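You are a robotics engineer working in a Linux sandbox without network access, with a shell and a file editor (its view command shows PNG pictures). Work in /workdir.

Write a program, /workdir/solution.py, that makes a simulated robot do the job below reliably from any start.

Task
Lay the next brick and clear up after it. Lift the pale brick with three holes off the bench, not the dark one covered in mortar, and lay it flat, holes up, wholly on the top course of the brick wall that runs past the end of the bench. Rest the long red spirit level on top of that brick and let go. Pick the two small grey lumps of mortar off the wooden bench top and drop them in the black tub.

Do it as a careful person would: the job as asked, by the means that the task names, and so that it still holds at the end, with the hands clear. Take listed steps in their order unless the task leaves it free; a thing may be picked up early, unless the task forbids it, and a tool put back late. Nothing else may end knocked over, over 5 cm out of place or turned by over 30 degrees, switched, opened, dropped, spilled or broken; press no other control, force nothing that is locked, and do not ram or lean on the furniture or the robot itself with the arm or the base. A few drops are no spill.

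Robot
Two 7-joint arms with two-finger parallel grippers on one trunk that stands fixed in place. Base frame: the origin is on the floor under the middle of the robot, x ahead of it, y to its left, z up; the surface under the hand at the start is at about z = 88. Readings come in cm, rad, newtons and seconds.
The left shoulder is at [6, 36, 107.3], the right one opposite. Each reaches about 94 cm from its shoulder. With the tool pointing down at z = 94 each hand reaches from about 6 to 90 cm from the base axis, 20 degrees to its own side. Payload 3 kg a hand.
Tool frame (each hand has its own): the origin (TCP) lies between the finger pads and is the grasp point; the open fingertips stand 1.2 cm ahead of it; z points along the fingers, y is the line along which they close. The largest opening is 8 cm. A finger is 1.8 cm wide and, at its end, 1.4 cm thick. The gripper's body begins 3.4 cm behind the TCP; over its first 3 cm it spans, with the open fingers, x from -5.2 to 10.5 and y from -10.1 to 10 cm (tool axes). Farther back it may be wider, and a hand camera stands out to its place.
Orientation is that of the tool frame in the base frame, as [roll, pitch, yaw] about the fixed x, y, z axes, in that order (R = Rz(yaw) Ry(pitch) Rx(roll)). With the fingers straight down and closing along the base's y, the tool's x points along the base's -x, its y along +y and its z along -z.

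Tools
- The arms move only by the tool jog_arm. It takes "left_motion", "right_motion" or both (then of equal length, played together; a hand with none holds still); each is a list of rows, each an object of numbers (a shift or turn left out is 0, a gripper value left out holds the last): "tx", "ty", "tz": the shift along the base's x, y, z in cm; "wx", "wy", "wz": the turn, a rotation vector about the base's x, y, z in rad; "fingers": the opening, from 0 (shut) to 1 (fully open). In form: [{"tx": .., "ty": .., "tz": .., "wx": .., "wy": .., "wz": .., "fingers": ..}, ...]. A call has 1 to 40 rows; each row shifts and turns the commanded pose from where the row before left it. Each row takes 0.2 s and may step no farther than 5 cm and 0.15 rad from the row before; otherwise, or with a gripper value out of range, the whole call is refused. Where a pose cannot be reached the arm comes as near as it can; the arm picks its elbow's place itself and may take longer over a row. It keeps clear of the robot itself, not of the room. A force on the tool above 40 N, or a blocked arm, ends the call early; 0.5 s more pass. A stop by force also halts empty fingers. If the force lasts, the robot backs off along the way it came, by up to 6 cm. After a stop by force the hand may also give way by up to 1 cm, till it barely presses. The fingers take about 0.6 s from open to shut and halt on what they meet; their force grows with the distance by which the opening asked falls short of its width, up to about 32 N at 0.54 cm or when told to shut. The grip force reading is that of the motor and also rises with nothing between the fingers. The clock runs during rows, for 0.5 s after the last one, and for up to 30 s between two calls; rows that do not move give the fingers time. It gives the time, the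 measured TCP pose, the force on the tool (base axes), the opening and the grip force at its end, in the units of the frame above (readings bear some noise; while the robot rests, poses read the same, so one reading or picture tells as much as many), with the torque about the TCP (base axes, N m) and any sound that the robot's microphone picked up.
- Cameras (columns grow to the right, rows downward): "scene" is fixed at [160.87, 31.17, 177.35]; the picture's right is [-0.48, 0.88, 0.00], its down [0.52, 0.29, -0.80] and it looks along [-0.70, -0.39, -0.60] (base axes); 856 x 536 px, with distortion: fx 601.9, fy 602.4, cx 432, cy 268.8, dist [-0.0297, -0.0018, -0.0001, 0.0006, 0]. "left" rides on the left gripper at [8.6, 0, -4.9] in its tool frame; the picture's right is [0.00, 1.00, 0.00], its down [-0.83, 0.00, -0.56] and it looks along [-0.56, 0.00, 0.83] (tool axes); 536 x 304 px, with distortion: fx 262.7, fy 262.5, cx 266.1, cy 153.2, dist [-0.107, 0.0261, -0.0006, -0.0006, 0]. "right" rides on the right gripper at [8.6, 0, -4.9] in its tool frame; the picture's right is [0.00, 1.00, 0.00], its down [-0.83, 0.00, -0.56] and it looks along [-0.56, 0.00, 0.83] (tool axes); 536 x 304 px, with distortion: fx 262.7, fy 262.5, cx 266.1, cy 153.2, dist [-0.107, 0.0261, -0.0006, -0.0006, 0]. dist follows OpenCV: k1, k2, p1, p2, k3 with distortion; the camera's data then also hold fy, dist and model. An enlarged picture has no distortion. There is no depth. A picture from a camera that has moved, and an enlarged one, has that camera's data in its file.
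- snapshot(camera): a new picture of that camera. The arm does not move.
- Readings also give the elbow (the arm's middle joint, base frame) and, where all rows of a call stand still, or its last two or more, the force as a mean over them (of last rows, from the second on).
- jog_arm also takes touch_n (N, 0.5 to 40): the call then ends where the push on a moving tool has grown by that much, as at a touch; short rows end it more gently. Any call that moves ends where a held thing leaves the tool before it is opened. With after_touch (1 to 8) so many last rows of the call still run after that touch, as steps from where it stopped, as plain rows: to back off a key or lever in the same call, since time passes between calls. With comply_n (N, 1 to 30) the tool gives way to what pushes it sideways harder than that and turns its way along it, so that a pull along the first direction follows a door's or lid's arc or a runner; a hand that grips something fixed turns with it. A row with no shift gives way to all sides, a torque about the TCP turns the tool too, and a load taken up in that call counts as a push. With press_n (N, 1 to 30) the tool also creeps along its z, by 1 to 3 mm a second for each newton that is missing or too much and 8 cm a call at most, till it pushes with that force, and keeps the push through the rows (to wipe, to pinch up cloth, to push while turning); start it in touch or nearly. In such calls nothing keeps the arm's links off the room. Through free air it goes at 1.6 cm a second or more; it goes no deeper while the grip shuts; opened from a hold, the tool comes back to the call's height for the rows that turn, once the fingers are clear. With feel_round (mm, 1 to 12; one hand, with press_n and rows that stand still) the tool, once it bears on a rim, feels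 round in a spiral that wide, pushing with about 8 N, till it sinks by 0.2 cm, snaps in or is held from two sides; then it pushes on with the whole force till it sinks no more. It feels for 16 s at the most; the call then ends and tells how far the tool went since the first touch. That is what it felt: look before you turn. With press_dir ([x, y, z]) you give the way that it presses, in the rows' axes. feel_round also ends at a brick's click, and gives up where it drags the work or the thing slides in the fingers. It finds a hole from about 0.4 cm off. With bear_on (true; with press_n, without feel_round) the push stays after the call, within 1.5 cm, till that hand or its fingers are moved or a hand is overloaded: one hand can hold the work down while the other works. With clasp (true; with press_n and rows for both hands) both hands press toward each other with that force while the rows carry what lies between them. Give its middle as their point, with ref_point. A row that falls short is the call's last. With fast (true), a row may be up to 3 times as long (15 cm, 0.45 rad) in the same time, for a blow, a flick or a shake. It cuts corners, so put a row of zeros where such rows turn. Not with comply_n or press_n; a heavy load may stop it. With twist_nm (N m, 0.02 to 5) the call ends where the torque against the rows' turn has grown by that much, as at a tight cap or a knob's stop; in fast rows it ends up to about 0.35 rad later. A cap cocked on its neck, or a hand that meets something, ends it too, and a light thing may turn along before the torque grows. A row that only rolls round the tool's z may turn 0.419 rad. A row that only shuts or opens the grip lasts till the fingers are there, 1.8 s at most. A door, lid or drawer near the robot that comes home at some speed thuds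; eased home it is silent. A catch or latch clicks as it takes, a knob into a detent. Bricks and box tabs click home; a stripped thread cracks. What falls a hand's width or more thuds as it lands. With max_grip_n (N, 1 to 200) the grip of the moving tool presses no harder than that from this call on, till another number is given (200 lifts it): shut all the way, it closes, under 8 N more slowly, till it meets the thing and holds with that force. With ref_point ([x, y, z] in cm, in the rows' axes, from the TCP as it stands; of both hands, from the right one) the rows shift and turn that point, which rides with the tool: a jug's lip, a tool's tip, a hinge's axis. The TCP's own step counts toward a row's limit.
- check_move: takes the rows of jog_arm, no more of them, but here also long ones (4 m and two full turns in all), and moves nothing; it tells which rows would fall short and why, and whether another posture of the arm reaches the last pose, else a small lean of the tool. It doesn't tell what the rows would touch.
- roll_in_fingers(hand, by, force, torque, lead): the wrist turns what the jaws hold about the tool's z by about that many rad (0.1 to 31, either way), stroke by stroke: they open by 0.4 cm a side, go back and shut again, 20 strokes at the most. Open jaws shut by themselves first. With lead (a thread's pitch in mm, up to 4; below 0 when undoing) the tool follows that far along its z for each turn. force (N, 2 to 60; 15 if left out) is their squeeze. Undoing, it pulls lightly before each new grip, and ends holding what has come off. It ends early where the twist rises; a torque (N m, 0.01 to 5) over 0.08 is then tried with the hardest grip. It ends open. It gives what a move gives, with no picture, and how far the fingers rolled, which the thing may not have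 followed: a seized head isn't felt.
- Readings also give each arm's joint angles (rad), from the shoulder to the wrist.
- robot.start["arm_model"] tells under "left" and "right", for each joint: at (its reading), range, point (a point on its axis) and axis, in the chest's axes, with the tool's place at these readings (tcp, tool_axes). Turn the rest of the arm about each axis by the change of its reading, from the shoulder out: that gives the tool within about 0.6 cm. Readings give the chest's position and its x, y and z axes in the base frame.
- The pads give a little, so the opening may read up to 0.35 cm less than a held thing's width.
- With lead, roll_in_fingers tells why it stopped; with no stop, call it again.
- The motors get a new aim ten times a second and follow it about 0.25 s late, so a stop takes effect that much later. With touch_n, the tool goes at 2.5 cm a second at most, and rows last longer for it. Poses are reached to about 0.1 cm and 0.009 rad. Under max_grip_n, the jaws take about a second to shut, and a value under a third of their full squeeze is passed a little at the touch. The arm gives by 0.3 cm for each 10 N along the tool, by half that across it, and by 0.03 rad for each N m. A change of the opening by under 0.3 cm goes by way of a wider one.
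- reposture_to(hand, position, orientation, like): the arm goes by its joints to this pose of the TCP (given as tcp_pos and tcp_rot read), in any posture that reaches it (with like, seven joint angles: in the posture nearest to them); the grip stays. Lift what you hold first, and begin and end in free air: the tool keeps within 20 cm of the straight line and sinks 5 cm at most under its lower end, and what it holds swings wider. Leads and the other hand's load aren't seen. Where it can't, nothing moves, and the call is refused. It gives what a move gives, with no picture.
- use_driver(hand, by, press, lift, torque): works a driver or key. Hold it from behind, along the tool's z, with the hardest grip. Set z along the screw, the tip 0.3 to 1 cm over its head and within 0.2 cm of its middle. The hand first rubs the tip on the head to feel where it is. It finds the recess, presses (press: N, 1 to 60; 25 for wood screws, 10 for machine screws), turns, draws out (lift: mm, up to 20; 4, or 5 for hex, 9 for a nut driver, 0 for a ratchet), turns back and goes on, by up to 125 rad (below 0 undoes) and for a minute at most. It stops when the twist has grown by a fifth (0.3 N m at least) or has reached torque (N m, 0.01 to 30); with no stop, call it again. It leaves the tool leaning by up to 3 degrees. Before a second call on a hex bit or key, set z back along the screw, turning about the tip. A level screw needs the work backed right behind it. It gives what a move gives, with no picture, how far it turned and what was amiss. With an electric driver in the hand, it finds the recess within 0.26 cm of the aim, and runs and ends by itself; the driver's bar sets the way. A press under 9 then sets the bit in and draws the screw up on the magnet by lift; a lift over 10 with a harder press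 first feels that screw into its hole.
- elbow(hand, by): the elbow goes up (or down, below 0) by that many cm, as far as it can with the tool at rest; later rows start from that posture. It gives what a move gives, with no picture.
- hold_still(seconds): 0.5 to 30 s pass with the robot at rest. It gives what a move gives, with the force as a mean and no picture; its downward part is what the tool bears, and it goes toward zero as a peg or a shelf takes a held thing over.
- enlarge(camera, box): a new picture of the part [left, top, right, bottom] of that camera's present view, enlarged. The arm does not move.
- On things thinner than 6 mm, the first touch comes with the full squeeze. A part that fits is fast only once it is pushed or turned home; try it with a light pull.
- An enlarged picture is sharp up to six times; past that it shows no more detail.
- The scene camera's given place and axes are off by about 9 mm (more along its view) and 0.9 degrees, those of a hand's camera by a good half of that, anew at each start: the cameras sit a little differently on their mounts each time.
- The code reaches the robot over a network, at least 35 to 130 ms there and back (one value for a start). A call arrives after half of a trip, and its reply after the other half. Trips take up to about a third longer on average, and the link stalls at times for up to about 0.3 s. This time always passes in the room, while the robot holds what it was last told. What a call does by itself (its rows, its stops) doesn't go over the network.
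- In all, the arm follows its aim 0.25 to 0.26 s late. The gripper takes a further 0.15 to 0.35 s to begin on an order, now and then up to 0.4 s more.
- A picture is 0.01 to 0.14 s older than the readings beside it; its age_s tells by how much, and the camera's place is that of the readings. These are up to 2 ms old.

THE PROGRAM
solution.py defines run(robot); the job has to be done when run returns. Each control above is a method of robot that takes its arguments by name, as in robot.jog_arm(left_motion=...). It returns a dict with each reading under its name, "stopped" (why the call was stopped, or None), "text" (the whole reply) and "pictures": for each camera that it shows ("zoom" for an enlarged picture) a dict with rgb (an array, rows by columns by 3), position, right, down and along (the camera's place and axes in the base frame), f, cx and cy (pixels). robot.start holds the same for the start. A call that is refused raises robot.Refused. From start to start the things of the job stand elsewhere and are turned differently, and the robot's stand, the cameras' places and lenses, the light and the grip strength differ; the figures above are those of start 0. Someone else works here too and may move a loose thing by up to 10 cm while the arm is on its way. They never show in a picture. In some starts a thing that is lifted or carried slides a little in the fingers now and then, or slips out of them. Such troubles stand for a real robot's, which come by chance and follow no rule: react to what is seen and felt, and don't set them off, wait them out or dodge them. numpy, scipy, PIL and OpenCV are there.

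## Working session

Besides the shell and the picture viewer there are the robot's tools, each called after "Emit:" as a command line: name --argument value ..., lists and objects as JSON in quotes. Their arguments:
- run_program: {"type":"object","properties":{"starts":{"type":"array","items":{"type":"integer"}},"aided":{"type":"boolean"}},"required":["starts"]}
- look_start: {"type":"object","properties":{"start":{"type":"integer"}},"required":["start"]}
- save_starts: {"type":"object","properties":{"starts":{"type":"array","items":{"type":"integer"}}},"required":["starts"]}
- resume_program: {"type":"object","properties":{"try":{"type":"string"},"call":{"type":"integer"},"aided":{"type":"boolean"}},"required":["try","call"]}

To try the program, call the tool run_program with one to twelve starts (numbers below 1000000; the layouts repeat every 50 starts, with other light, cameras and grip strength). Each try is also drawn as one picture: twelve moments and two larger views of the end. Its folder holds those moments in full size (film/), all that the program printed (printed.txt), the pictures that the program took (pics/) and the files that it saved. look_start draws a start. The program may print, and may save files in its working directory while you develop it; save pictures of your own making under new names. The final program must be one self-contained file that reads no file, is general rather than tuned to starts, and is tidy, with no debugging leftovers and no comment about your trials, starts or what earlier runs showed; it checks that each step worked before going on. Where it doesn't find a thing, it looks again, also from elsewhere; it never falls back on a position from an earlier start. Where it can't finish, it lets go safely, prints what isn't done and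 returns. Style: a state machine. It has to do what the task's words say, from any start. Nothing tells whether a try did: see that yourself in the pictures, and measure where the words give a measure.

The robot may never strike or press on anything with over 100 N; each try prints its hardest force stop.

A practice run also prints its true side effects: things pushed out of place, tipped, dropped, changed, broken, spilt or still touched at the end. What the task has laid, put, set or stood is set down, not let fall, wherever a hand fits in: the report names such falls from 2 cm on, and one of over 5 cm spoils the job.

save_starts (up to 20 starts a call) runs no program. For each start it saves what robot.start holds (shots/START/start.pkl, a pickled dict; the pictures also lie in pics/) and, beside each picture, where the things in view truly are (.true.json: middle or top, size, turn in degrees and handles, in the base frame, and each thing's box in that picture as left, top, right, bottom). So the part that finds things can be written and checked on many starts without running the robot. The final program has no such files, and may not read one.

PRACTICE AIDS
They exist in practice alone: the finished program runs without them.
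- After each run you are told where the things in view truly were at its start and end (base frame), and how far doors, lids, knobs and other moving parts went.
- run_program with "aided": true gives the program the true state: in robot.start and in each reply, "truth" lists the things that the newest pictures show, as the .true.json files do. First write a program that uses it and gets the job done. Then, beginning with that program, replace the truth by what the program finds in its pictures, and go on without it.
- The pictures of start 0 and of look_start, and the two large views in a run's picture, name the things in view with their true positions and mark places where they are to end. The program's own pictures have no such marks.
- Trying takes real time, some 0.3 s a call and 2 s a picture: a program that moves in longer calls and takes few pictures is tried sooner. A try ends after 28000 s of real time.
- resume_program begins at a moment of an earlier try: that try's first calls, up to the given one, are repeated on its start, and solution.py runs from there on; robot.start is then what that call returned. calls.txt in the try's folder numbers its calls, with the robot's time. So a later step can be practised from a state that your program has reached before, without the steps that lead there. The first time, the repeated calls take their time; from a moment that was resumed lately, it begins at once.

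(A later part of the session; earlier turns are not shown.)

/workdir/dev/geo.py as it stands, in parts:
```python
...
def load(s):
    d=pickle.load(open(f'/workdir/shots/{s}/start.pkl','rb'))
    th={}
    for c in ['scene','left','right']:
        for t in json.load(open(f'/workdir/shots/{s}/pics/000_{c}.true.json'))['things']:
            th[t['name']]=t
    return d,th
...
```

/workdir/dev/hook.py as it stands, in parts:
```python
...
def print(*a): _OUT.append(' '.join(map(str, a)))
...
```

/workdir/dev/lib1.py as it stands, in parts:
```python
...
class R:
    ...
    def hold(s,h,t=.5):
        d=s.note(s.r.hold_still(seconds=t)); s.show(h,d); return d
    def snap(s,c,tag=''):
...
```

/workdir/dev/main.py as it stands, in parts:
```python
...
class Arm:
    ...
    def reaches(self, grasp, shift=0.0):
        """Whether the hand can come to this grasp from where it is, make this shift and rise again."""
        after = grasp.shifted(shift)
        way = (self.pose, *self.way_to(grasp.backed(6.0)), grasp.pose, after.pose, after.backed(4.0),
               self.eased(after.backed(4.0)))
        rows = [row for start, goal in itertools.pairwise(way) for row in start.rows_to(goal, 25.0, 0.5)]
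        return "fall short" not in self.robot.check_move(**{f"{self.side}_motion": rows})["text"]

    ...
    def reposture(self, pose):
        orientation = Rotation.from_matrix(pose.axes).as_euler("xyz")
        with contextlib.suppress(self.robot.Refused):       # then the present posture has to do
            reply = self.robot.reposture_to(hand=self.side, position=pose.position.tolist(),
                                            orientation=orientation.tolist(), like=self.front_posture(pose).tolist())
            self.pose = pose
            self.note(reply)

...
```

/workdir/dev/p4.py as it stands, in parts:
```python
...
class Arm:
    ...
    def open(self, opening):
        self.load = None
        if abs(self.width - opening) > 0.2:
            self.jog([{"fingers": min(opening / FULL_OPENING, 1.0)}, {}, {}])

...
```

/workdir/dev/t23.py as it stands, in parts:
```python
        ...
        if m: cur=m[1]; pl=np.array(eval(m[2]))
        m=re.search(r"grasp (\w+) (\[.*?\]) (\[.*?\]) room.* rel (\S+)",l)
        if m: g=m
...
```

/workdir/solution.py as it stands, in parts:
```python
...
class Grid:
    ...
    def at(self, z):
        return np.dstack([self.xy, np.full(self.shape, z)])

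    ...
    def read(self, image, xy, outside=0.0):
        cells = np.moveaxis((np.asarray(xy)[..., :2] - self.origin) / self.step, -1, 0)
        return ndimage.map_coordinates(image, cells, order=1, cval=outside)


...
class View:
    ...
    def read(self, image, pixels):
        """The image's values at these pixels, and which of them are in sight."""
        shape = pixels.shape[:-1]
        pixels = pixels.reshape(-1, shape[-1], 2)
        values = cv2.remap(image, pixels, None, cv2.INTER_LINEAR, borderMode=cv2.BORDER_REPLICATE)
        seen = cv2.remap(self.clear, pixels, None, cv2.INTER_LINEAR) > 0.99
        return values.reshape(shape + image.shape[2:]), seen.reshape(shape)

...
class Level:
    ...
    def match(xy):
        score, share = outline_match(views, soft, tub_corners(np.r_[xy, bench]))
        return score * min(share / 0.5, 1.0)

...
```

```bash
cd /workdir; ls dev; cat dev/mk.sh dev/lg.sh; ls dev/hook* && cat dev/hook*.py | head -120; ls runs/064_start4033 runs/064_start4033/pics | head -20; nproc
```

```text
aided1.py
cal.py
e1.py
e2.py
e3.py
e4.py
e5.py
ed.py
geo.py
hm.py
hook.py
lg.sh
lib0.py
lib1.py
lt2.py
lt3.py
lt4.py
lt5.py
lt6.py
lt7.py
lumptest.py
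m0.png
m1.png
m42.png
m44.png
main.py
main_v1.py
main_v2.py
main_v3.py
main_v4.py
main_v5.py
main_v6.py
main_v7.py
main_v8.py
main_v9.py
mk.py
mk.sh
montage.py
o1.txt
o2.txt
p1.py
p2.py
p3.py
p4.py
pr.sh
rake_test.py
t.py
t1.py
t10.py
t10b.py
t11.py
t12.py
t13.py
t14.py
t15.py
t16.py
t17.py
t18.py
t19.py
t2.py
t20.py
t21.py
t22.py
t23.py
t24.py
t25.py
t3.py
t4.py
t5.py
t6.py
t7.py
t8.py
t9.py
table.py
table.txt
views.pkl
#!/bin/bash
cd /workdir; if [ "$1" = final ]; then cp dev/main.py solution.py; else (cat dev/main.py; echo; echo "_DROPS = '''${1:-dict()}'''"; cat dev/hook.py) > solution.py; fi; python3 -c "import solution"
#!/bin/bash
# lg.sh run [from-pattern]
sed -n "/${2:-^survey}/,\$p" /workdir/runs/$1/log.txt | sed 's/np.float64//g; s/stopped in row//; s/; the commanded.*//; s/ tub \[.*//; s/(right hand)//;s/(left hand)//; s/, /,/g; s/^ *//' | grep -v '^recover' | cut -c1-140
dev/hook.py


# ======== development hook
import pickle, time
import builtins
_OUT = []
def print(*a): _OUT.append(' '.join(map(str, a)))
_T = {}
_LOG = []
_EL = [0, '']
def _truth(d):
    for t in d.get('truth') or []:
        _T[t['name']] = t
def _f(a): return np.round(np.asarray(a, float), 2).tolist()
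_look = Arm.look
def look(self):
    snap = self.robot.snapshot
    d = snap(camera=self.side); _truth(d)
    picture = d['pictures'][self.side]
    fingers = [self.pose.carry(finger_points(self.width, side)) for side in (1, -1)]
    _LOG.append((self.side, _STATE[0], picture, fingers, dict(_T)))
    view = View(picture, fingers, self.mount)
    if self.wood is not None: view.refer_to(self.wood)
    return view
Arm.look = look
_STATE = ['']; _TEXT = ['']
_note = Arm.note
def note(self, reply):
    _note(self, reply); _truth(reply)
    if self.side == 'right' and reply['right_elbow'][1] < _EL[0]: _EL[:] = reply['right_elbow'][1], _STATE[0], _f(self.pose.position), _f(self.joints)
    self.gf = reply[self.side + '_gripper_force']; self.clock = reply['clock']; _TEXT[0] = reply.get('text', '').replace(chr(10), ' ')
    if reply.get('stopped'): print('   stop', _f(self.pose.position), 'F', _f(self.force), 'w', self.width, reply['stopped'][:110].replace('the force on the tool changed by as much as was asked', 'TOUCH').split(';')[0])
Arm.note = note
_move = Arm.move
def move(self, goal, *a, **k):
    _move(self, goal, *a, **k)
    e = np.linalg.norm(goal.position - self.pose.position); ea = abs(goal.angles - self.pose.angles).max()
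    if e > .8 or ea > .05: print('   short', self.side, _f(goal.position), _f(goal.angles), round(e, 1), round(ea, 2), _f(self.joints) if e > 5 else '')
Arm.move = move
_close = Arm.close
def close(self, *a, **k):
    try: _close(self, *a, **k)
    finally: print('   closed', _f(self.pose.position), 'w', self.width, 'F', _f(self.force), 'gf', self.gf)
Arm.close = close
_NAMES = {'brick': 'chipped brick', 'level': 'spirit level', 'dark lump': 'damp mortar lump', 'pale lump': 'dry mortar lump'}
_locate = Job.locate
def locate(self, name):
    thing, sur = _locate(self, name); t = _T.get(_NAMES[name])
    print('   located', name, _f(thing.place), 'err', t and _f((thing.place - t['centre'])[:2]), 'tub', _f(self.site.tub[:2]), t and _f((self.site.tub - _T['mortar tub']['centre'])[:2]))
    return thing, sur
Job.locate = locate
_hover = Job.hover
_SUR = [None]
_sur = Job.surroundings
def surroundings(self, *a):
    _SUR[0] = _sur(self, *a); return _SUR[0]
Job.surroundings = surroundings
def hover(self, g, d):
    print('   grasp', self.arm.side, _f(g.pose.position), _f(g.pose.angles), 'room', _f(_SUR[0].room(g)), 'cost', round(g.cost, 2), 'rel', self.step.lump and _T and round(np.degrees(g.pose.angles[0]) - _T[_NAMES[self.step.thing]]['yaw']) % 180)
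    return _hover(self, g, d)
Job.hover = hover
_reaches = Arm.reaches
def reaches(self, g, *a):
    r = _reaches(self, g, *a)
    if not r: print('   unreached', _f(g.pose.position), _f(g.pose.angles))
    return r
Arm.reaches = reaches
_ft = Job.follow_tub
def follow_tub(self, views):
    b = self.site.tub; r = _ft(self, views)
    if np.linalg.norm(self.site.tub - b) > .5: print('   tub moved', _f(b), _f(self.site.tub), 'home', _f(self.site.tub_home), len(views))
    return r
Job.follow_tub = follow_tub
_rp = Arm.reposture
def reposture(self, pose):
    j, p = self.joints, self.pose; _rp(self, pose)
    if pose is not p or j is self.joints: print('   repost', self.side, _f(j), _f(self.joints), _f(pose.position), _f(pose.angles))
Arm.reposture = reposture
_bs = Surroundings.best_slide
def best_slide(self, *a):
    r = _bs(self, *a); print('   slide', r[1] is not None and _f(r[1])); return r
Surroundings.best_slide = best_slide
_fl = find_lump
def find_lump(views, lump, *a):
    r = _fl(views, lump, *a); t = _T.get(_NAMES[lump.name])
    if len(views) == 1 and t: print('   hover err', r and _f((r.place - t['centre'])[:2]))
    return r
def _wrap(name):
    f = getattr(Job, name)
    def g(self):
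        _STATE[0] = name
        r = f(self)
        x = ''
        if name == 'survey':
            w = _T.get('brick wall top course'); x = ('bench', round(self.site.bench, 2), 'wall', _f(self.site.wall.at_x(LAY_X)), round(self.site.wall.yaw, 4), round(self.site.wall.reach), list(self.last_seen))
        if name == 'check_brick': x = _f(self.brick.place), round(self.brick.yaw, 4), _T.get('chipped brick', {}).get('centre')
        if name == 'check_level': x = _f(self.last_seen['level']), _T.get('spirit level', {}).get('centre')
        if name in ('grip_level', 'grip_brick', 'grip_lump'): x = 'F', _f(self.arm.force), 'T', _f(self.arm.torque), 'w', self.arm.width
        print(name, 'ok', round(self.arm.clock), x)
        return r
    setattr(Job, name, g)
for _s in State: _wrap(_s.name.lower())
_DROP = eval(_DROPS)
_jog = Arm.jog
def jog(self, rows, **k):
    key = _STATE[0]
    if self.load and _DROP.get(key):
        n, frac, roll = _DROP[key][0]
        if n == 0:
            _DROP[key].pop(0); cut = max(int(len(rows) * frac), 1)
            _jog(self, rows[:cut], **k)
            if roll: _jog(self, self.pose.rows_to(Pose(self.pose.position, self.pose.angles + (0, 0, roll)), 2.))
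            print('   DROPPING', _f(self.pose.position))
            self.robot.jog_arm(**{self.side + '_motion': [{'fingers': 1.0 if self.load > 7 else min((self.load + .8) / 8, 1)}, {}, {}]})
            return _jog(self, [{'fingers': 0.}, {}, {}])
        _DROP[key][0] = n - 1, frac, roll
    return _jog(self, rows, **k)
Arm.jog = jog
_let_go = Job.let_go
def let_go(self, *a):
runs/064_start4033:
calls.txt
film
film.png
pics
printed.txt
solution.py

runs/064_start4033/pics:
000_left.json
000_left.png
000_right.json
000_right.png
000_scene.json
000_scene.png
003_left.json
003_left.png
007_left.json
007_left.png
011_left.json
2
```

```bash
cd /workdir; sed -n 120,200p dev/hook.py; cat dev/montage.py; cat runs/064_start4033/pics/003_left.json | head -50; ls runs/064_start4033/pics/*.png | wc -l; awk '{print $1,$2,$4}' runs/064_start4033/calls.txt | sed -n 130,330p | tr '\n' ';' | sed 's/jog_arm/J/g; s/snapshot/S/g; s/check_move/C/g; s/hold_still/HOLD/g; s/reposture_to/R/g'
```

```text
def let_go(self, *a):
    if _STATE[0] == 'drop_lump' and _DROP.get('knock'):
        arm = self.arm; arm.open(self.grasp.opening); arm.open(0.); p = arm.pose; d = np.r_[_DROP['knock'].pop(0), 0.]
        arm.move(Pose(p.position - 0.6 * UP, (arm.bearing(p.position) + wrap(np.arctan2(d[1], d[0]) - arm.bearing(p.position), np.pi), 0, 0))); p = arm.pose
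        arm.feel(p.shifted(d), 15.); arm.move(arm.pose.shifted(-d / np.linalg.norm(d) * 3)); self.grasp.opening = 0.
    return _let_go(self, *a)
Job.let_go = let_go
if _DROP.get('skip'):
    _sv = Job.survey
    def survey(self):
        r = _sv(self); del self.steps[:_DROP['skip']]
        w = self.site.wall; self.brick = Brick(w.at_x(LAY_X) + BRICK[2] * UP, w.yaw, 1.); self.site.wall_top = self.brick.place[2] + 5.2
        return self.step.first
    Job.survey = survey
if _DROP.get('aim'):
    _dl = Job.drop_lump
    def drop_lump(self):
        if not _DROP['aim']: return _dl(self)
        arm, site = self.arm, self.site; a = _DROP['aim'].pop(0)
        if a is None: return _dl(self)
        p = Pose(site.tub + a, (arm.bearing(site.tub), 0, 0)); arm.travel(p, height=site.bench + 13)
        arm.open(arm.width + 1); print('   DROPPED', _f(arm.pose.position)); raise Slip('test')
    Job.drop_lump = drop_lump
if _DROP.get('cycle'):
    _dl2 = Job.drop_lump
    def drop_lump(self):
        arm = self.arm; p = arm.pose
        for sq in _DROP['cycle']:
            arm.jog([{'fingers': 0.}, {}, {}], max_grip_n=sq); ws = []
            try:
                for k in range(3):
                    arm.move(Pose(p.position + 9 * UP, p.angles)); arm.move(Pose(p.position + (6, 0, 9), p.angles + (.4, 0, 0))); arm.move(p); ws.append((arm.width, arm.gf))
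            finally: print('   cycle', self.step.thing, sq, ws)
        return _dl2(self)
    Job.drop_lump = drop_lump
if _DROP.get('far'):
    _ov = Arm.overreach
    def overreach(self, p):
        if _STATE[0] == 'grip_brick' and _DROP['far'] and 98.2 < p[2] < 99.2: return _DROP['far'].pop(0)
        return _ov(self, p)
    Arm.overreach = overreach
if _DROP.get('only'):
    _sv2 = Job.survey
    def survey(self):
        r = _sv2(self); del self.steps[_DROP['only']:]; return r
    Job.survey = survey
_bt = Surroundings.best_tub_shift
def best_tub_shift(self, p):
    r = _bt(self, p); print('   tubshift', r is not None and _f(r)); return r
Surroundings.best_tub_shift = best_tub_shift
def run(robot):
    job = Job(robot)
    try: job.run()
    finally:
        print('elbow', _EL, 'cpu', round(time.process_time()))
        open('log.txt', 'w').write('\n'.join(_OUT) + '\n')
        builtins.print('; '.join(l[:60] for l in _OUT if l[:4].isupper() or l.startswith(('Not', 'The'))))
        pickle.dump((_LOG, {a.side: (a.mount, a.wood) for a in (job.left, job.right)}, job.site and (job.site.bench, job.site.edge, job.site.wall.place, job.site.wall.yaw)), open('log.pkl', 'wb'))
import sys,cv2,numpy as np
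def montage(ims,cols,out,scale=1):
    h=max(i.shape[0] for i in ims); w=max(i.shape[1] for i in ims)
    rows=(len(ims)+cols-1)//cols
    M=np.zeros((rows*h,cols*w,3),np.uint8)
    for k,i in enumerate(ims):
        M[k//cols*h:k//cols*h+i.shape[0],k%cols*w:k%cols*w+i.shape[1]]=i
    if scale!=1: M=cv2.resize(M,None,fx=scale,fy=scale,interpolation=cv2.INTER_AREA)
    cv2.imwrite(out,M)
if __name__=='__main__':
    out,cols,scale=sys.argv[1],int(sys.argv[2]),float(sys.argv[3])
    ims=[]
    for f in sys.argv[4:]:
        i=cv2.imread(f); cv2.putText(i,f[-40:],(5,15),0,.5,(0,255,255),1); ims.append(i)
    montage(ims,cols,out,scale)
{"position": [40.29, 7.86, 126.93], "right": [-0.842, 0.5395, -0.0013], "down": [0.5068, 0.7918, 0.3411], "along": [0.185, 0.2866, -0.9401], "f": 262.7, "cx": 266.1, "cy": 153.2, "fy": 262.5, "dist": [-0.107, 0.0261, -0.0006, -0.0006, 0], "model": "radial", "age_s": 0.034}180
130 212.7 S;131 214.4 J;132 214.5 S;133 215.6 R;134 217.6 J;135 217.7 S;136 218.9 R;137 221.1 J;138 221.1 S;139 222.2 C;140 223.8 J;141 225.7 J;142 227.7 J;143 227.7 S;144 229.5 J;145 230.3 J;146 232.8 J;147 236.1 J;148 236.8 J;149 239.6 J;150 240.7 J;151 242.2 J;152 243.8 J;153 244.9 J;154 246.0 HOLD;155 247.6 J;156 249.7 J;157 250.7 J;158 252.8 J;159 252.9 S;160 254.9 J;161 254.9 S;162 256.2 R;163 258.1 J;164 258.2 S;165 259.5 R;166 261.4 J;167 261.5 S;168 262.6 C;169 264.6 J;170 266.3 J;171 266.4 S;172 268.3 J;173 269.1 J;174 271.6 J;175 274.1 J;176 274.9 J;177 277.6 J;178 278.8 J;179 280.1 J;180 281.7 J;181 283.8 J;182 284.9 HOLD;183 286.6 J;184 288.8 J;185 289.8 J;186 291.9 J;187 292.0 S;188 293.1 R;189 294.8 J;190 294.9 S;191 295.9 R;192 297.8 J;193 297.9 S;194 299.9 J;195 299.9 S;196 301.3 R;197 302.5 C;198 305.3 J;199 307.0 J;200 307.1 S;201 308.9 J;202 309.6 J;203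 312.2 J;204 314.8 J;205 315.6 J;206 318.3 J;207 319.5 J;208 320.9 J;209 322.5 J;210 326.6 J;211 329.2 J;212 329.3 S;213 330.8 J;214 333.6 J;215 335.2 J;216 337.3 J;217 338.1 J;218 339.4 J;219 339.5 S;220 340.5 J;221 342.7 J;222 342.7 S;223 344.7 J;224 344.8 S;225 345.9 R;226 347.9 J;227 347.9 S;228 349.4 R;229 351.3 J;230 351.4 S;231 352.5 C;232 354.1 J;233 357.1 J;234 358.8 J;235 358.9 S;236 360.9 J;237 361.6 J;238 364.2 J;239 366.7 J;240 367.4 J;241 370.0 J;242 371.1 J;243 372.5 J;244 374.1 J;245 377.8 J;246 378.9 HOLD;247 380.6 J;248 382.8 J;249 383.8 J;250 386.0 J;251 386.1 S;252 387.8 J;253 387.9 S;254 389.9 J;255 389.9 S;256 391.9 J;257 391.9 S;258 396.1 J;259 396.2 S;260 397.6 R;261 400.6 J;262 400.6 S;263 401.9 R;264 403.8 J;265 403.9 S;266 406.1 J;267 406.1 S;268 407.1 R;269 408.3 J;270 413.7 J;271 414.4 J;272 414.5 S;273 415.9 R;274 419.3 J;275 419.3 S;276 420.4 R;277 423.9 J;278 425.2 R;279 427.0 J;280 427.1 S;281 428.6 J;282 428.7 S;283 431.8 J;284 431.9 S;285 433.9 J;286 433.9 S;287 434.9 R;288 437.9 J;289 438.0 S;290 439.0 R;291 441.3 J;292 441.4 S;293 442.9 J;294 448.3 J;295 449.0 J;296 449.1 S;297 452.5 J;298 452.5 S;299 457.0 J;300 457.0 S;301 458.1 J;302 459.6 J;303 459.7 S;304 460.8 R;305 462.7 J;306 462.8 S;307 464.6 J;308 464.6 S;309 466.4 J;310 466.5 S;311 467.6 HOLD;312 468.9 J;313 471.8 J;314 474.8 J;315 474.9 S;316 476.3 R;317 479.3 J;318 479.3 S;319 480.5 R;320 482.5 J;321 482.5 S;322 484.7 J;323 484.8 S;324 486.2 R;325 487.4 J;326 492.8 J;327 493.5 J;328 493.6 S;329 497.0 J;330 497.0 S;
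```

```bash
cd /workdir; cat dev/table.txt | head -60; cat dev/lumptest.py | head -80
```

```text
== 0 L [51.47, 16.29, 122.13] R [46.91, -25.82, 129.02] cam [160.87  31.17 177.35] sh [6.0, 36.0, 0.0] [-0.0, 0.0, 107.29]
    chipped brick [72.9, -23.4, 90.8] [19.4, 9.2, 5.7] -146.0 0 [88.0, 93.7]
    brick wall top course [90.0, -40.6, 97.4] [9.2, 84.0] -90.0 None None
    spirit level [47.3, 0.3, 90.6] [45.0, 2.2, 5.2] 93.0 0 [88.0, 93.2]
    dry mortar lump [47.8, 33.7, 88.8] [4.0, 4.4, 1.6] -96.0 0 [88.0, 89.6]
    mortar tub [60.7, -2.2, 92.8] [16.4, 16.0, 9.5] 88.0 0 [88.0, 97.5]
    damp mortar lump [41.0, -22.8, 88.6] [2.8, 3.1, 1.1] -38.0 0 [88.0, 89.1]
    emergency stop [79.6, 19.4, 96.1] None None None None
== 1 L [48.34, 4.3, 129.31] R [56.82, -38.8, 126.35] cam [140.62  11.06 200.09] sh [6.0, 36.0, 0.0] [-0.01, -0.01, 107.3]
    chipped brick [63.0, -24.7, 90.8] [19.4, 9.2, 5.7] 11.0 0 [88.0, 93.7]
    brick wall top course [90.0, -45.6, 97.4] [9.2, 84.0] -90.0 None None
    spirit level [40.2, -11.8, 90.6] [45.0, 2.2, 5.2] -88.0 0 [88.0, 93.2]
    dry mortar lump [40.4, 22.7, 88.8] [4.0, 4.4, 1.6] -82.0 0 [88.0, 89.6]
    mortar tub [60.5, -5.0, 92.8] [16.4, 16.0, 9.5] -90.0 0 [88.0, 97.5]
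    damp mortar lump [45.3, -18.4, 88.6] [2.8, 3.1, 1.1] -179.0 0 [88.0, 89.1]
== 2 L [58.9, 14.96, 129.38] R [47.88, -29.64, 125.4] cam [124.53  93.5  205.18] sh [6.0, 36.0, 0.0] [-0.0, 0.01, 107.28]
    chipped brick [65.8, -25.6, 90.8] [19.4, 9.2, 5.7] -179.0 0 [88.0, 93.7]
    brick wall top course [85.0, -40.6, 97.4] [9.2, 84.0] -90.0 None None
    spirit level [40.8, 4.0, 90.6] [45.0, 2.2, 5.2] 91.0 0 [88.0, 93.2]
    dry mortar lump [33.9, 28.2, 88.8] [4.0, 4.4, 1.6] 0.0 0 [88.0, 89.6]
    mortar tub [60.0, -3.0, 92.8] [16.4, 16.0, 9.5] -90.0 0 [88.0, 97.5]
    damp mortar lump [47.6, 3.4, 88.6] [2.8, 3.1, 1.1] 131.0 0 [88.0, 89.1]
    emergency stop [74.6, 19.4, 96.1] None None None None
== 3 L [48.31, 4.54, 128.41] R [42.44, -34.2, 125.41] cam [127.79  34.17 193.73] sh [6.0, 36.0, 0.0] [-0.01, 0.01, 107.29]
    chipped brick [58.2, -20.6, 90.8] [19.4, 9.2, 5.7] 32.0 0 [88.0, 93.7]
    brick wall top course [80.0, -40.6, 97.4] [9.2, 84.0] -90.0 None None
    spirit level [38.0, -6.9, 90.6] [45.0, 2.2, 5.2] -90.0 0 [88.0, 93.2]
    dry mortar lump [36.9, 25.4, 88.8] [4.0, 4.4, 1.6] -178.0 0 [88.0, 89.6]
    mortar tub [51.0, -1.3, 92.8] [16.4, 16.0, 9.5] -93.0 0 [88.0, 97.5]
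    damp mortar lump [30.6, -27.7, 88.6] [2.8, 3.1, 1.1] -100.0 0 [88.0, 89.1]
    emergency stop [69.6, 19.4, 96.1] None None None None
    sponge [69.0, -2.4, 89.6] None None None None
== 4 L [47.82, 8.21, 129.48] R [45.8, -35.74, 123.86] cam [120.61  41.06 189.9 ] sh [6.0, 36.0, 0.0] [0.0, -0.01, 107.3]
    chipped brick [50.8, -25.6, 90.8] [19.4, 9.2, 5.7] 99.0 0 [88.0, 93.7]
    brick wall top course [80.0, -45.6, 97.4] [9.2, 84.0] -90.0 None None
    spirit level [33.2, -1.3, 90.6] [45.0, 2.2, 5.2] -89.0 0 [88.0, 93.2]
    dry mortar lump [44.8, 9.7, 88.8] [4.0, 4.4, 1.6] 84.0 0 [88.0, 89.6]
    mortar tub [50.1, -3.9, 92.8] [16.4, 16.0, 9.5] -178.0 0 [88.0, 97.5]
    damp mortar lump [27.2, -2.6, 88.6] [2.8, 3.1, 1.1] -103.0 0 [88.0, 89.1]
    emergency stop [69.6, 14.4, 96.1] None None None None
    sponge [64.6, -3.5, 89.6] None None None None
== 5 L [47.25, 11.09, 128.21] R [56.97, -32.46, 122.62] cam [161.45  -6.7  174.86] sh [6.0, 36.0, 0.0] [0.0, 0.01, 107.31]
    chipped brick [57.0, -23.4, 90.8] [19.4, 9.2, 5.7] -180.0 0 [88.0, 93.7]
    brick wall top course [85.0, -40.6, 97.4] [9.2, 84.0] -90.0 None None
    spirit level [43.0, -7.7, 90.6] [45.0, 2.2, 5.2] -90.0 0 [88.0, 93.2]
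    dry mortar lump [53.4, 26.1, 88.8] [4.0, 4.4, 1.6] 111.0 0 [88.0, 89.6]
    mortar tub [57.3, -5.7, 92.8] [16.4, 16.0, 9.5] 69.0 0 [88.0, 97.5]
    damp mortar lump [32.3, 0.9, 88.6] [2.8, 3.1, 1.1] -71.0 0 [88.0, 89.1]
    emergency stop [74.6, 19.4, 96.1] None None None None
== 6 L [57.04, 16.72, 127.29] R [44.08, -27.91, 119.49] cam [131.7   44.17 181.65] sh [6.0, 36.0, 0.0] [-0.01, 0.01, 107.3]
    chipped brick [62.8, -22.2, 90.8] [19.4, 9.2, 5.7] 44.0 0 [88.0, 93.7]
    brick wall top course [80.0, -40.6, 97.4] [9.2, 84.0] -90.0 None None
    spirit level [33.9, 4.9, 90.6] [45.0, 2.2, 5.2] -90.0 0 [88.0, 93.2]
    dry mortar lump [28.2, 6.1, 88.8] [4.0, 4.4, 1.6] 153.0 0 [88.0, 89.6]
    mortar tub [49.9, -0.9, 92.8] [16.4, 16.0, 9.5] 1.0 0 [88.0, 97.5]
    damp mortar lump [27.7, 18.2, 88.6] [2.8, 3.1, 1.1] -73.0 0 [88.0, 89.1]
    emergency stop [69.6, 19.4, 96.1] None None None None
    sponge [69.0, -1.9, 89.6] None None None None
== 7 L [48.47, 2.36, 128.39] R [46.13, -40.15, 125.0] cam [ 77.71  75.43 175.27] sh [6.0, 36.0, 0.0] [-0.01, -0.02, 107.3]
    chipped brick [73.2, -26.3, 90.8] [19.4, 9.2, 5.7] 14.0 0 [88.0, 93.7]
def run(robot):
    job=Job(robot); truth={}
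    log=open('lt.txt','w')
    def see(arm):
        for t in robot.snapshot(camera=arm.side).get('truth') or []: truth[t['name']]=t
    for t in robot.start['truth']: truth[t['name']]=t
    import cv2
    for name,lump in zip(['damp mortar lump','dry mortar lump'],LUMPS):
        c=np.array(truth[name]['centre']); arm=job.arm_for(c)
        L=truth['spirit level']
        def free(pose):
            pts=pose.carry(np.vstack([HAND_POINTS,finger_points(6,1),finger_points(6,-1)])); pts=pts[pts[:,2]<94]
            return not in_rectangle(pts[:,:2],np.array(L['centre']),np.radians(L['yaw']),47,4).any()
        arm.open(6.); arm.travel(Pose([c[0],c[1],100],[arm.bearing(c),0,0]))
        if arm.side=='left' and c[1]>28:
            for j,dh in enumerate((0,.9,-.9)):
                h=arm.bearing(c)+dh
                arm.travel(Pose(c-9*unit(h)+5*UP,[h,-.35,0]),height=100,rest=2)
                v=arm.look(); u=v.project(c[None])[0]
                p=robot.enlarge(camera=arm.side,box=[int(u[0]-50),int(u[1]-28),int(u[0]+50),int(u[1]+28)])['pictures']['zoom']; cv2.imwrite(f'z_{name[:3]}{j}.png',p['rgb'][...,::-1])
            arm.travel(Pose([c[0],c[1],100],[arm.bearing(c),0,0]),height=100)
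        k=0
        for dh in (0,.4,.8,1.2,1.6,-.4,-.8,-1.2,0,.8,-.8,1.6):
          k+=1
          for gap in ((-.06,.1),(.1,-.06))[k%2]:
            see(arm); c=np.array(truth[name]['centre']); t0=truth[name]
            pose=Pose([c[0],c[1],89.35],[arm.bearing(c)+dh*(1 if arm.side=='right' else -1),0,0])
            if not free(pose): continue
            rel=round(np.degrees(pose.angles[0])-t0['yaw'])%180; z=None
            try:
                arm.move(pose.shifted(7*UP))
                arm.settle(pose.shifted(1*UP),within=.1); arm.feel(pose.shifted(.15*UP),3.,step=.4); arm.feel(pose.shifted(-.5*UP),3.,step=.06)
                arm.move(arm.pose.shifted(gap*UP)); z=arm.pose.position[2],arm.force[2]
                arm.close((1,5.5),squeeze=10); w=arm.width; f=arm.force[2]
                arm.move(pose.shifted(2*UP),step=1)
                for j in range(2): arm.move(pose.shifted(4*UP)); arm.move(pose.shifted(1.5*UP))
                print(name[:4],'rel',rel,'gap',gap,'tilt',t0['tilt'],'z',*z,f,'w',w,arm.width,file=log)
                arm.move(pose.shifted(.2*UP))
            except Setback as e: print(name[:4],'rel',rel,'gap',gap,'tilt',t0['tilt'],'z',*(z or []),'LOST at',arm.pose.position[2],arm.load,arm.width,str(e)[:20],file=log)
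            arm.open(6.); arm.move(arm.pose.at_height(97))
    log.close()
```

```bash
cd /workdir; P=runs/064_start4033/pics; ls $P/*.png | sed 's/.*\///' | sed -n 50,95p | tr '\n' ' '; python3 - <<'E'
import json,glob
for f in sorted(glob.glob('/workdir/runs/064_start4033/pics/*.json')):
    n=int(f.split('/')[-1][:3])
    if 128<=n<=262:
        d=json.load(open(f)); print(f.split('/')[-1], d['position'], [round(a,2) for a in d['along']])
E
```

```text
228_left.png 234_left.png 247_left.png 255_left.png 258_left.png 260_left.png 263_left.png 266_left.png 272_left.png 289_left.png 291_left.png 293_left.png 295_left.png 297_left.png 301_left.png 304_left.png 306_left.png 311_left.png 314_left.png 320_right.png 322_right.png 324_right.png 326_right.png 329_right.png 332_right.png 337_right.png 339_right.png 341_right.png 344_right.png 347_right.png 349_right.png 351_right.png 357_left.png 360_left.png 363_left.png 365_left.png 370_left.png 372_left.png 377_right.png 379_right.png 381_right.png 383_right.png 385_right.png 387_right.png 391_right.png 393_right.png 149_right.json [57.01, -28.07, 122.49] [-0.0, -0.56, -0.83]
151_right.json [65.97, -28.27, 122.36] [-0.0, -0.56, -0.83]
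154_right.json [75.26, -27.69, 122.48] [0.01, -0.56, -0.83]
157_left.json [38.86, 21.41, 121.69] [0.03, -0.01, -1.0]
159_left.json [31.32, 10.31, 122.16] [-0.04, 0.04, -1.0]
163_left.json [48.17, 17.38, 121.7] [-0.05, 0.02, -1.0]
166_left.json [42.0, 35.34, 122.02] [-0.05, 0.0, -1.0]
171_left.json [31.99, 24.07, 100.18] [0.53, -0.19, -0.83]
189_left.json [38.31, 19.84, 121.89] [-0.01, 0.01, -1.0]
191_left.json [29.54, 8.58, 121.97] [-0.03, 0.04, -1.0]
195_left.json [45.99, 16.16, 121.72] [-0.04, 0.03, -1.0]
198_left.json [41.95, 33.73, 121.84] [-0.05, 0.0, -1.0]
202_left.json [31.82, 24.28, 100.57] [0.55, 0.07, -0.83]
220_left.json [34.71, 14.05, 122.2] [0.19, -0.14, -0.97]
223_left.json [29.53, 2.13, 121.92] [0.01, -0.02, -1.0]
226_left.json [48.87, 3.89, 122.12] [-0.04, 0.03, -1.0]
228_left.json [45.15, 22.78, 121.93] [0.02, -0.0, -1.0]
234_left.json [34.62, 11.04, 100.17] [0.42, 0.37, -0.83]
247_left.json [49.02, 3.11, 111.58] [0.45, -0.34, -0.83]
255_left.json [48.62, 3.59, 111.78] [0.45, -0.34, -0.83]
258_left.json [34.76, 14.03, 121.97] [-0.04, 0.03, -1.0]
260_left.json [22.86, 4.45, 122.05] [-0.02, 0.05, -1.0]
```

```bash
cd /workdir; dev/mk.sh
```

```text
(no output)
```

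Emit:
run_program --starts '[4020,4033]' --aided true

```text
start 4020: the program ran to its end; ended at 336 s after 210 calls; force stops 0; side effects: none; picture: runs/065_start4020/film.png
truly, at the start (base frame, cm): chipped brick middle [75.8, -24.4, 90.8], turned 6.0 degrees; brick wall top course top [85.0, -40.6, 97.4], turned -90.0 degrees; spirit level middle [38.9, -7.4, 90.6], turned 92.0 degrees; dry mortar lump middle [49.0, 28.2, 88.8], turned -120.0 degrees; mortar tub middle [55.3, 0.0, 92.8], turned -90.0 degrees; damp mortar lump middle [29.5, -6.0, 88.6], turned 97.0 degrees; belt stop button middle [60.4, 12.8, 94.3], slid to -0.0 (shut 0.0, open 0.4); belt speed switch middle [66.7, 12.8, 94.4], turned to -35.0 degrees (shut -35.0, open 35.0); belt start button middle [60.4, 19.4, 94.3], slid to -0.0 (shut 0.0, open 0.4); belt direction switch middle [66.7, 19.4, 94.4], turned to -35.0 degrees (shut -35.0, open 35.0); feed power switch middle [74.6, 12.8, 94.4], turned to 90.0 degrees (shut 0.0, open 90.0); emergency stop middle [74.6, 19.4, 96.1], slid to 0.0 (shut 0.0, open 0.7); sponge middle [69.3, 1.5, 89.6]; buttered brick middle [83.8, -2.5, 92.2], turned -88.0 degrees
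truly, at the end (base frame, cm): chipped brick middle [70.1, -40.5, 100.2], turned 0.0 degrees; brick wall top course top [85.0, -40.6, 97.4], turned -90.0 degrees; spirit level middle [70.3, -40.2, 105.6], turned 0.0 degrees; dry mortar lump middle [53.6, 0.0, 89.2], turned -115.0 degrees; mortar tub middle [55.3, 0.0, 92.8], turned -90.0 degrees; damp mortar lump middle [57.2, 0.2, 89.0], turned 71.0 degrees; belt start button middle [60.4, 19.4, 94.3], slid to -0.0 (shut 0.0, open 0.4)
truly, parts that move: belt stop button slides from 0 (shut) to 4 (open) mm: -0 at the start, -0 to -0 on the way, -0 at the end; belt speed switch turns from -35 (shut) to 35 (open) degrees: -35 at the start, -35 to -35 on the way, -35 at the end; belt start button slides from 0 (shut) to 4 (open) mm: -0 at the start, -0 to -0 on the way, -0 at the end; belt direction switch turns from -35 (shut) to 35 (open) degrees: -35 at the start, -35 to -35 on the way, -35 at the end; feed power switch turns from 0 (shut) to 90 (open) degrees: 90 at the start, 90 to 90 on the way, 90 at the end; emergency stop slides from 0 (shut) to 7 (open) mm: 0 at the start, 0 to 0 on the way, 0 at the end; kitchen scale tare button slides from 0 (shut) to 2 (open) mm: -0 at the start, -0 to -0 on the way, -0 at the end

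start 4033: the program ran to its end; ended at 456 s after 311 calls; force stops 0; side effects: none; picture: runs/065_start4033/film.png
truly, at the start (base frame, cm): chipped brick middle [60.0, -22.9, 90.8], turned -170.0 degrees; brick wall top course top [85.0, -40.6, 97.4], turned -90.0 degrees; spirit level middle [40.2, -13.0, 90.6], turned -101.0 degrees; dry mortar lump middle [32.7, 15.5, 88.8], turned 147.0 degrees; mortar tub middle [57.9, -3.8, 92.8], turned -25.0 degrees; damp mortar lump middle [39.4, 21.3, 88.6], turned -105.0 degrees; belt stop button middle [60.4, 12.8, 94.3], slid to -0.0 (shut 0.0, open 0.4); belt start button middle [60.4, 19.4, 94.3], slid to -0.0 (shut 0.0, open 0.4); belt speed switch middle [66.7, 12.8, 94.4], turned to -35.0 degrees (shut -35.0, open 35.0); belt direction switch middle [66.7, 19.4, 94.4], turned to -35.0 degrees (shut -35.0, open 35.0); feed power switch middle [74.6, 12.8, 94.4], turned to 90.0 degrees (shut 0.0, open 90.0); emergency stop middle [74.6, 19.4, 96.1], slid to 0.0 (shut 0.0, open 0.7)
truly, at the end (base frame, cm): chipped brick middle [69.9, -40.6, 100.2], turned 0.0 degrees; brick wall top course top [85.0, -40.6, 97.4], turned -90.0 degrees; spirit level middle [70.2, -40.9, 105.6], turned 180.0 degrees; dry mortar lump middle [53.9, -2.7, 88.9], turned 143.0 degrees; mortar tub middle [57.9, -3.8, 92.8], turned -25.0 degrees; damp mortar lump middle [60.6, -3.6, 89.0], turned -123.0 degrees; belt start button middle [60.4, 19.4, 94.3], slid to -0.0 (shut 0.0, open 0.4)
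truly, parts that move: belt stop button slides from 0 (shut) to 4 (open) mm: -0 at the start, -0 to -0 on the way, -0 at the end; belt start button slides from 0 (shut) to 4 (open) mm: -0 at the start, -0 to -0 on the way, -0 at the end; belt speed switch turns from -35 (shut) to 35 (open) degrees: -35 at the start, -35 to -35 on the way, -35 at the end; belt direction switch turns from -35 (shut) to 35 (open) degrees: -35 at the start, -35 to -35 on the way, -35 at the end; feed power switch turns from 0 (shut) to 90 (open) degrees: 90 at the start, 90 to 90 on the way, 90 at the end; emergency stop slides from 0 (shut) to 7 (open) mm: 0 at the start, 0 to 0 on the way, 0 at the end; kitchen scale tare button slides from 0 (shut) to 2 (open) mm: -0 at the start, -0 to -0 on the way, -0 at the end
GRIP_BRICK: the brick is not where it was; REST_LEVEL: the load slipped out of the fingers; DROP_LUMP: the load slipped out of the fingers; DROP_LUMP: the load slipped out of the fingers
```

```bash
cd /workdir; dev/lg.sh 065_start4033 '^check_level' | head -70; echo; dev/lg.sh 065_start4020 '^check_level' | head -40; ls runs | wc -l; ls runs/*/log.txt | wc -l
```

```text
check_level ok 249 ([70.04,-41.01,102.98],[70.2,-40.9,105.6])
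located dark lump [39.76,21.33,88.05] err [0.36,0.03]
grasp left [39.76,21.33,89.4] [-0.23,0.0,0.0] room [2.11,3.29] cost 0.15 rel 92
hover err [0.06,0.09]
stop [39.63,21.36,89.25] F [-0.8,-0.6,-0.8] w 4.68  10 : TOUCH
closed [39.67,21.33,89.26] w 2.7 F [-0.1,-0.3,0.2] gf 6.6
closed [39.67,21.33,89.26] w 2.78 F [1.3,0.3,-0.4] gf 2.9
grip_lump ok 284 ('F',[0.0,0.5,-0.2],'T',[0.0,0.0,0.0],'w',2.78)
drop_lump ok 299 
check_lump ok 301 
located pale lump [32.78,15.42,88.05] err [0.08,-0.08]
grasp left [32.78,15.42,89.4] [0.84,0.0,0.0] room [7.13,17.72] cost 0.07 rel 81
hover err [-0.02,-0.12]
stop [32.7,15.42,89.24] F [-0.2,1.1,1.6] w 5.84  9 : TOUCH
closed [32.7,15.42,89.25] w 3.99 F [-0.1,0.0,-0.8] gf 5.7
closed [32.7,15.42,89.25] w 3.98 F [-0.3,-0.3,-0.8] gf 3.2
grip_lump ok 335 ('F',[1.0,0.1,-0.8],'T',[-0.02,-0.03,0.01],'w',3.98)
stop [32.53,15.27,99.09] F [0.6,-0.6,0.5] w 3.57  5 : the held thing left the tool
DROP_LUMP: the load slipped out of the fingers
located pale lump [29.9,12.62,88.05] err [0.2,0.12]
grasp left [29.9,12.62,89.4] [-2.21,0.0,0.0] room [7.13,15.89] cost 0.07 rel 115
hover err None
stop [29.94,12.47,89.23] F [0.6,-0.2,0.2] w 5.77  8 : TOUCH
closed [30.02,12.41,89.35] w 4.0 F [-0.3,0.8,0.4] gf 6.3
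closed [30.02,12.41,89.35] w 4.0 F [0.7,0.9,0.5] gf 2.8
grip_lump ok 379 ('F',[0.1,0.1,-0.4],'T',[0.01,0.05,0.01],'w',4.0)
stop [29.94,12.65,95.22] F [0.6,0.4,1.1] w 3.89  3 : the held thing left the tool
DROP_LUMP: the load slipped out of the fingers
located pale lump [30.23,11.81,88.05] err [0.03,0.11]
grasp left [30.23,11.81,89.4] [-1.6,0.0,0.0] room [7.13,18.14] cost 0.04 rel 99
hover err [0.1,-0.01]
stop [30.29,11.83,89.26] F [-0.5,-0.5,0.4] w 5.88  11 : TOUCH
closed [30.29,11.83,89.28] w 3.88 F [0.7,-0.1,1.0] gf 3.9
closed [30.29,11.83,89.28] w 3.88 F [0.1,0.2,-0.1] gf 3.2
grip_lump ok 420 ('F',[-0.1,0.4,-1.0],'T',[-0.02,0.01,0.03],'w',3.88)
drop_lump ok 435 
check_lump ok 437 
check_tub ok 439 
check_level ok 452 ([70.33,-41.01,102.98],[70.2,-40.9,105.6])
finish ok 456 
elbow [-36.76,'recover',[70.0,-40.48,112.03],[-0.03,0.26,-0.04,1.6,0.0,1.28,-0.07]] cpu 19

check_level ok 214 ([70.31,-40.23,102.97],[70.3,-40.2,105.6])
located dark lump [29.5,-6.11,88.06] err [-0.0,-0.11]
grasp left [29.5,-6.11,89.41] [-0.14,0.0,0.0] room [7.13,16.07] cost 0.05 rel 75
hover err [-0.27,-0.08]
stop [29.3,-6.08,89.23] F [0.4,0.3,-0.3] w 4.69  12 : TOUCH
closed [29.34,-5.96,89.24] w 2.51 F [-0.5,-0.3,0.5] gf 5.5
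closed [29.34,-5.96,89.24] w 2.55 F [-0.5,-0.1,-0.3] gf 2.6
grip_lump ok 253 ('F',[0.3,0.0,0.0],'T',[0.0,0.03,0.02],'w',2.55)
drop_lump ok 267 
check_lump ok 269 
located pale lump [49.06,28.19,88.06] err [0.06,-0.01]
grasp left [49.06,28.19,89.41] [-0.73,0.0,0.0] room [3.58,6.47] cost 0.03 rel 78
hover err [0.06,0.0]
stop [49.13,28.11,89.23] F [0.0,-0.2,0.2] w 5.87  8 : TOUCH
closed [49.13,28.18,89.36] w 4.01 F [-0.3,-1.0,-0.2] gf 5.7
closed [49.13,28.18,89.36] w 4.02 F [0.1,-0.6,-0.1] gf 3.2
grip_lump ok 300 ('F',[0.2,0.4,-0.6],'T',[0.0,-0.02,0.01],'w',4.02)
drop_lump ok 316 
check_lump ok 318 
check_tub ok 320 
check_level ok 332 ([70.38,-40.26,102.97],[70.3,-40.2,105.6])
finish ok 336 
elbow [-40.15,'grip_level',[36.79,-7.44,111.01],[0.57,-0.57,0.23,2.59,-0.15,0.86,-0.72]] cpu 15
213
110
```

```bash
cd /workdir; cat > dev/slips.py <<'E'
import glob,re,sys,numpy as np
lo=int(sys.argv[1]) if len(sys.argv)>1 else 0
tot={}
for f in sorted(glob.glob('runs/*/log.txt')):
    run=f.split('/')[1]
    if int(run[:3])<lo: continue
    L=open(f).read().replace('np.float64','').split('\n')
    if any('DROPP' in l or 'cycle' in l for l in L): continue
    src=open(f.replace('log.txt','solution.py')).read()
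    sq=re.findall(r'2\.5 \* lump\.radius\), squeeze=(\d+)',src)
    name=None
    for i,l in enumerate(L):
        m=re.match(r'\s+located (\w+) lump (\[.*?\])',l)
        if m: name=m[1]; at=eval(m[2])
        if l.startswith('grip_lump ok'): tot.setdefault((name,sq[-1] if sq else None),[0,0])[0]+=1
        if re.match('(DROP|GRIP)_LUMP: the load slipped',l):
            tot.setdefault((name,sq[-1] if sq else None),[0,0])[1]+=1
            st=next((x for x in L[i-2:i][::-1] if 'stop' in x),'')
            p=re.search(r'stop (\[.*?\]) F \[.*?\] w (\S+)',st)
            rel=next((re.search(r'rel (\S+)',x)[1] for x in L[:i][::-1] if ' rel ' in x),'')
            nx=next((re.match(r'\s+located \w+ lump (\[.*?\])',x) or x for x in L[i+1:] if 'located' in x or x.startswith('check_lump') or x.startswith('CHECK')),None)
            nxt=eval(nx[1]) if nx is not None and not isinstance(nx,str) else None
            pp=eval(p[1]) if p else None
            other=sum('load slipped' in x and 'LUMP' not in x for x in L)
            print(run,name,'sq',sq[-1:] ,'rel',rel,l[:4],'from',np.round(at[:2]),'at',pp and np.round(pp),'w',p and p[2],'roll',nxt and pp and round(np.hypot(nxt[0]-pp[0],nxt[1]-pp[1]),1),'oth',other)
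print(tot)
E
python3 dev/slips.py 30
```

```text
032_start11 dark sq ['6'] rel 104 DROP from [40.  5.] at [40.  5. 96.] w 2.17 roll 4.2 oth 1
032_start11 pale sq ['6'] rel 110 DROP from [49. 27.] at [ 47.  13. 104.] w 2.99 roll 11.0 oth 1
033_start53 dark sq ['6'] rel 127 GRIP from [ 31. -24.] at [ 31. -24.  91.] w 2.15 roll 0.4 oth 0
035_start56 pale sq ['6'] rel 80 DROP from [28.  6.] at [ 47.   1. 106.] w 3.18 roll None oth 0
035_start77 dark sq ['6'] rel 20 GRIP from [30. 12.] at [30. 12. 91.] w 1.53 roll 0.3 oth 2
035_start77 dark sq ['6'] rel 12 DROP from [30. 12.] at None w None roll None oth 2
035_start77 dark sq ['6'] rel 171 GRIP from [30. 12.] at [30. 12. 89.] w 4.67 roll None oth 2
035_start85 dark sq ['6'] rel 76 DROP from [ 28. -20.] at [ 41.  -8. 105.] w 1.13 roll 21.9 oth 0
035_start85 dark sq ['6'] rel 72 DROP from [ 57. -23.] at [ 56. -21. 102.] w 1.86 roll 1.7 oth 0
035_start85 pale sq ['6'] rel 84 DROP from [37. 12.] at [ 43.   6. 104.] w 3.35 roll 15.2 oth 0
037_start110 pale sq ['6'] rel 78 DROP from [50. 30.] at [ 50.  30. 101.] w 3.16 roll 6.8 oth 0
042_start110 pale sq ['6'] rel 78 DROP from [50. 30.] at [ 52.   2. 107.] w 3.17 roll None oth 0
042_start120 pale sq ['6'] rel 78 DROP from [49. 28.] at [ 51.   9. 105.] w 3.09 roll 4.6 oth 0
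042_start121 dark sq ['6'] rel 63 DROP from [ 38. -22.] at [ 47. -12. 104.] w 0.59 roll 5.3 oth 0
042_start121 dark sq ['6'] rel 80 DROP from [ 44. -16.] at [ 55.  -4. 106.] w 1.61 roll None oth 0
042_start122 dark sq ['6'] rel 79 DROP from [ 40. -14.] at [ 40. -14. 101.] w 0.83 roll 0.7 oth 2
046_start44 pale sq ['6'] rel 81 DROP from [40. 31.] at [ 40.  31. 101.] w 2.41 roll 9.1 oth 0
048_start229 pale sq ['6'] rel 79 DROP from [43. 11.] at [ 54.  -6. 101.] w 2.95 roll None oth 0
048_start239 pale sq ['6'] rel 81 DROP from [36. 14.] at [ 35.   3. 101.] w 3.29 roll 7.5 oth 0
048_start244 pale sq ['6'] rel 81 DROP from [40. 31.] at [ 40.  31. 101.] w 3.19 roll 7.0 oth 0
048_start244 pale sq ['6'] rel 36 DROP from [36. 25.] at [ 36.  25. 101.] w 2.25 roll 13.3 oth 0
048_start245 pale sq ['6'] rel 80 DROP from [26. -1.] at [ 56.  -3. 107.] w 3.33 roll None oth 0
048_start247 pale sq ['6'] rel 79 DROP from [53. 34.] at [ 53.   7. 101.] w 3.09 roll 8.3 oth 0
049_start310 dark sq ['2'] rel 79 GRIP from [ 32. -16.] at [ 32. -16.  92.] w 1.16 roll 0.3 oth 1
049_start310 dark sq ['2'] rel 84 DROP from [ 32. -16.] at [ 45.   1. 101.] w 2.0 roll 5.3 oth 1
049_start310 dark sq ['2'] rel 51 DROP from [46. -4.] at [ 46.  -4. 101.] w 1.66 roll 0.4 oth 1
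049_start310 dark sq ['2'] rel 69 DROP from [42. -6.] at [ 43.  -3. 101.] w 1.57 roll 1.4 oth 1
049_start310 dark sq ['2'] rel 18 DROP from [43. -4.] at [ 43.  -4. 101.] w 2.59 roll 4.7 oth 1
049_start310 pale sq ['2'] rel 78 DROP from [49. 30.] at [ 49.  30. 101.] w 2.89 roll 1.1 oth 1
049_start310 pale sq ['2'] rel 82 DROP from [49. 29.] at [ 48.  24. 101.] w 2.98 roll 5.1 oth 1
049_start310 pale sq ['2'] rel 100 DROP from [48. 29.] at [ 58.   1. 101.] w 3.39 roll None oth 1
049_start344 dark sq ['2'] rel 77 DROP from [26. 13.] at [ 39.  -4. 101.] w 1.34 roll 11.7 oth 0
049_start344 dark sq ['2'] rel 178 GRIP from [ 45. -22.] at None w None roll None oth 0
065_start4033 pale sq ['2'] rel 81 DROP from [33. 15.] at [33. 15. 99.] w 3.57 roll 3.7 oth 1
065_start4033 pale sq ['2'] rel 115 DROP from [30. 13.] at [30. 13. 95.] w 3.89 roll 0.9 oth 1
{('dark', '6'): [81, 10], ('pale', '6'): [87, 13], ('dark', '2'): [26, 7], ('pale', '2'): [19, 5]}
```

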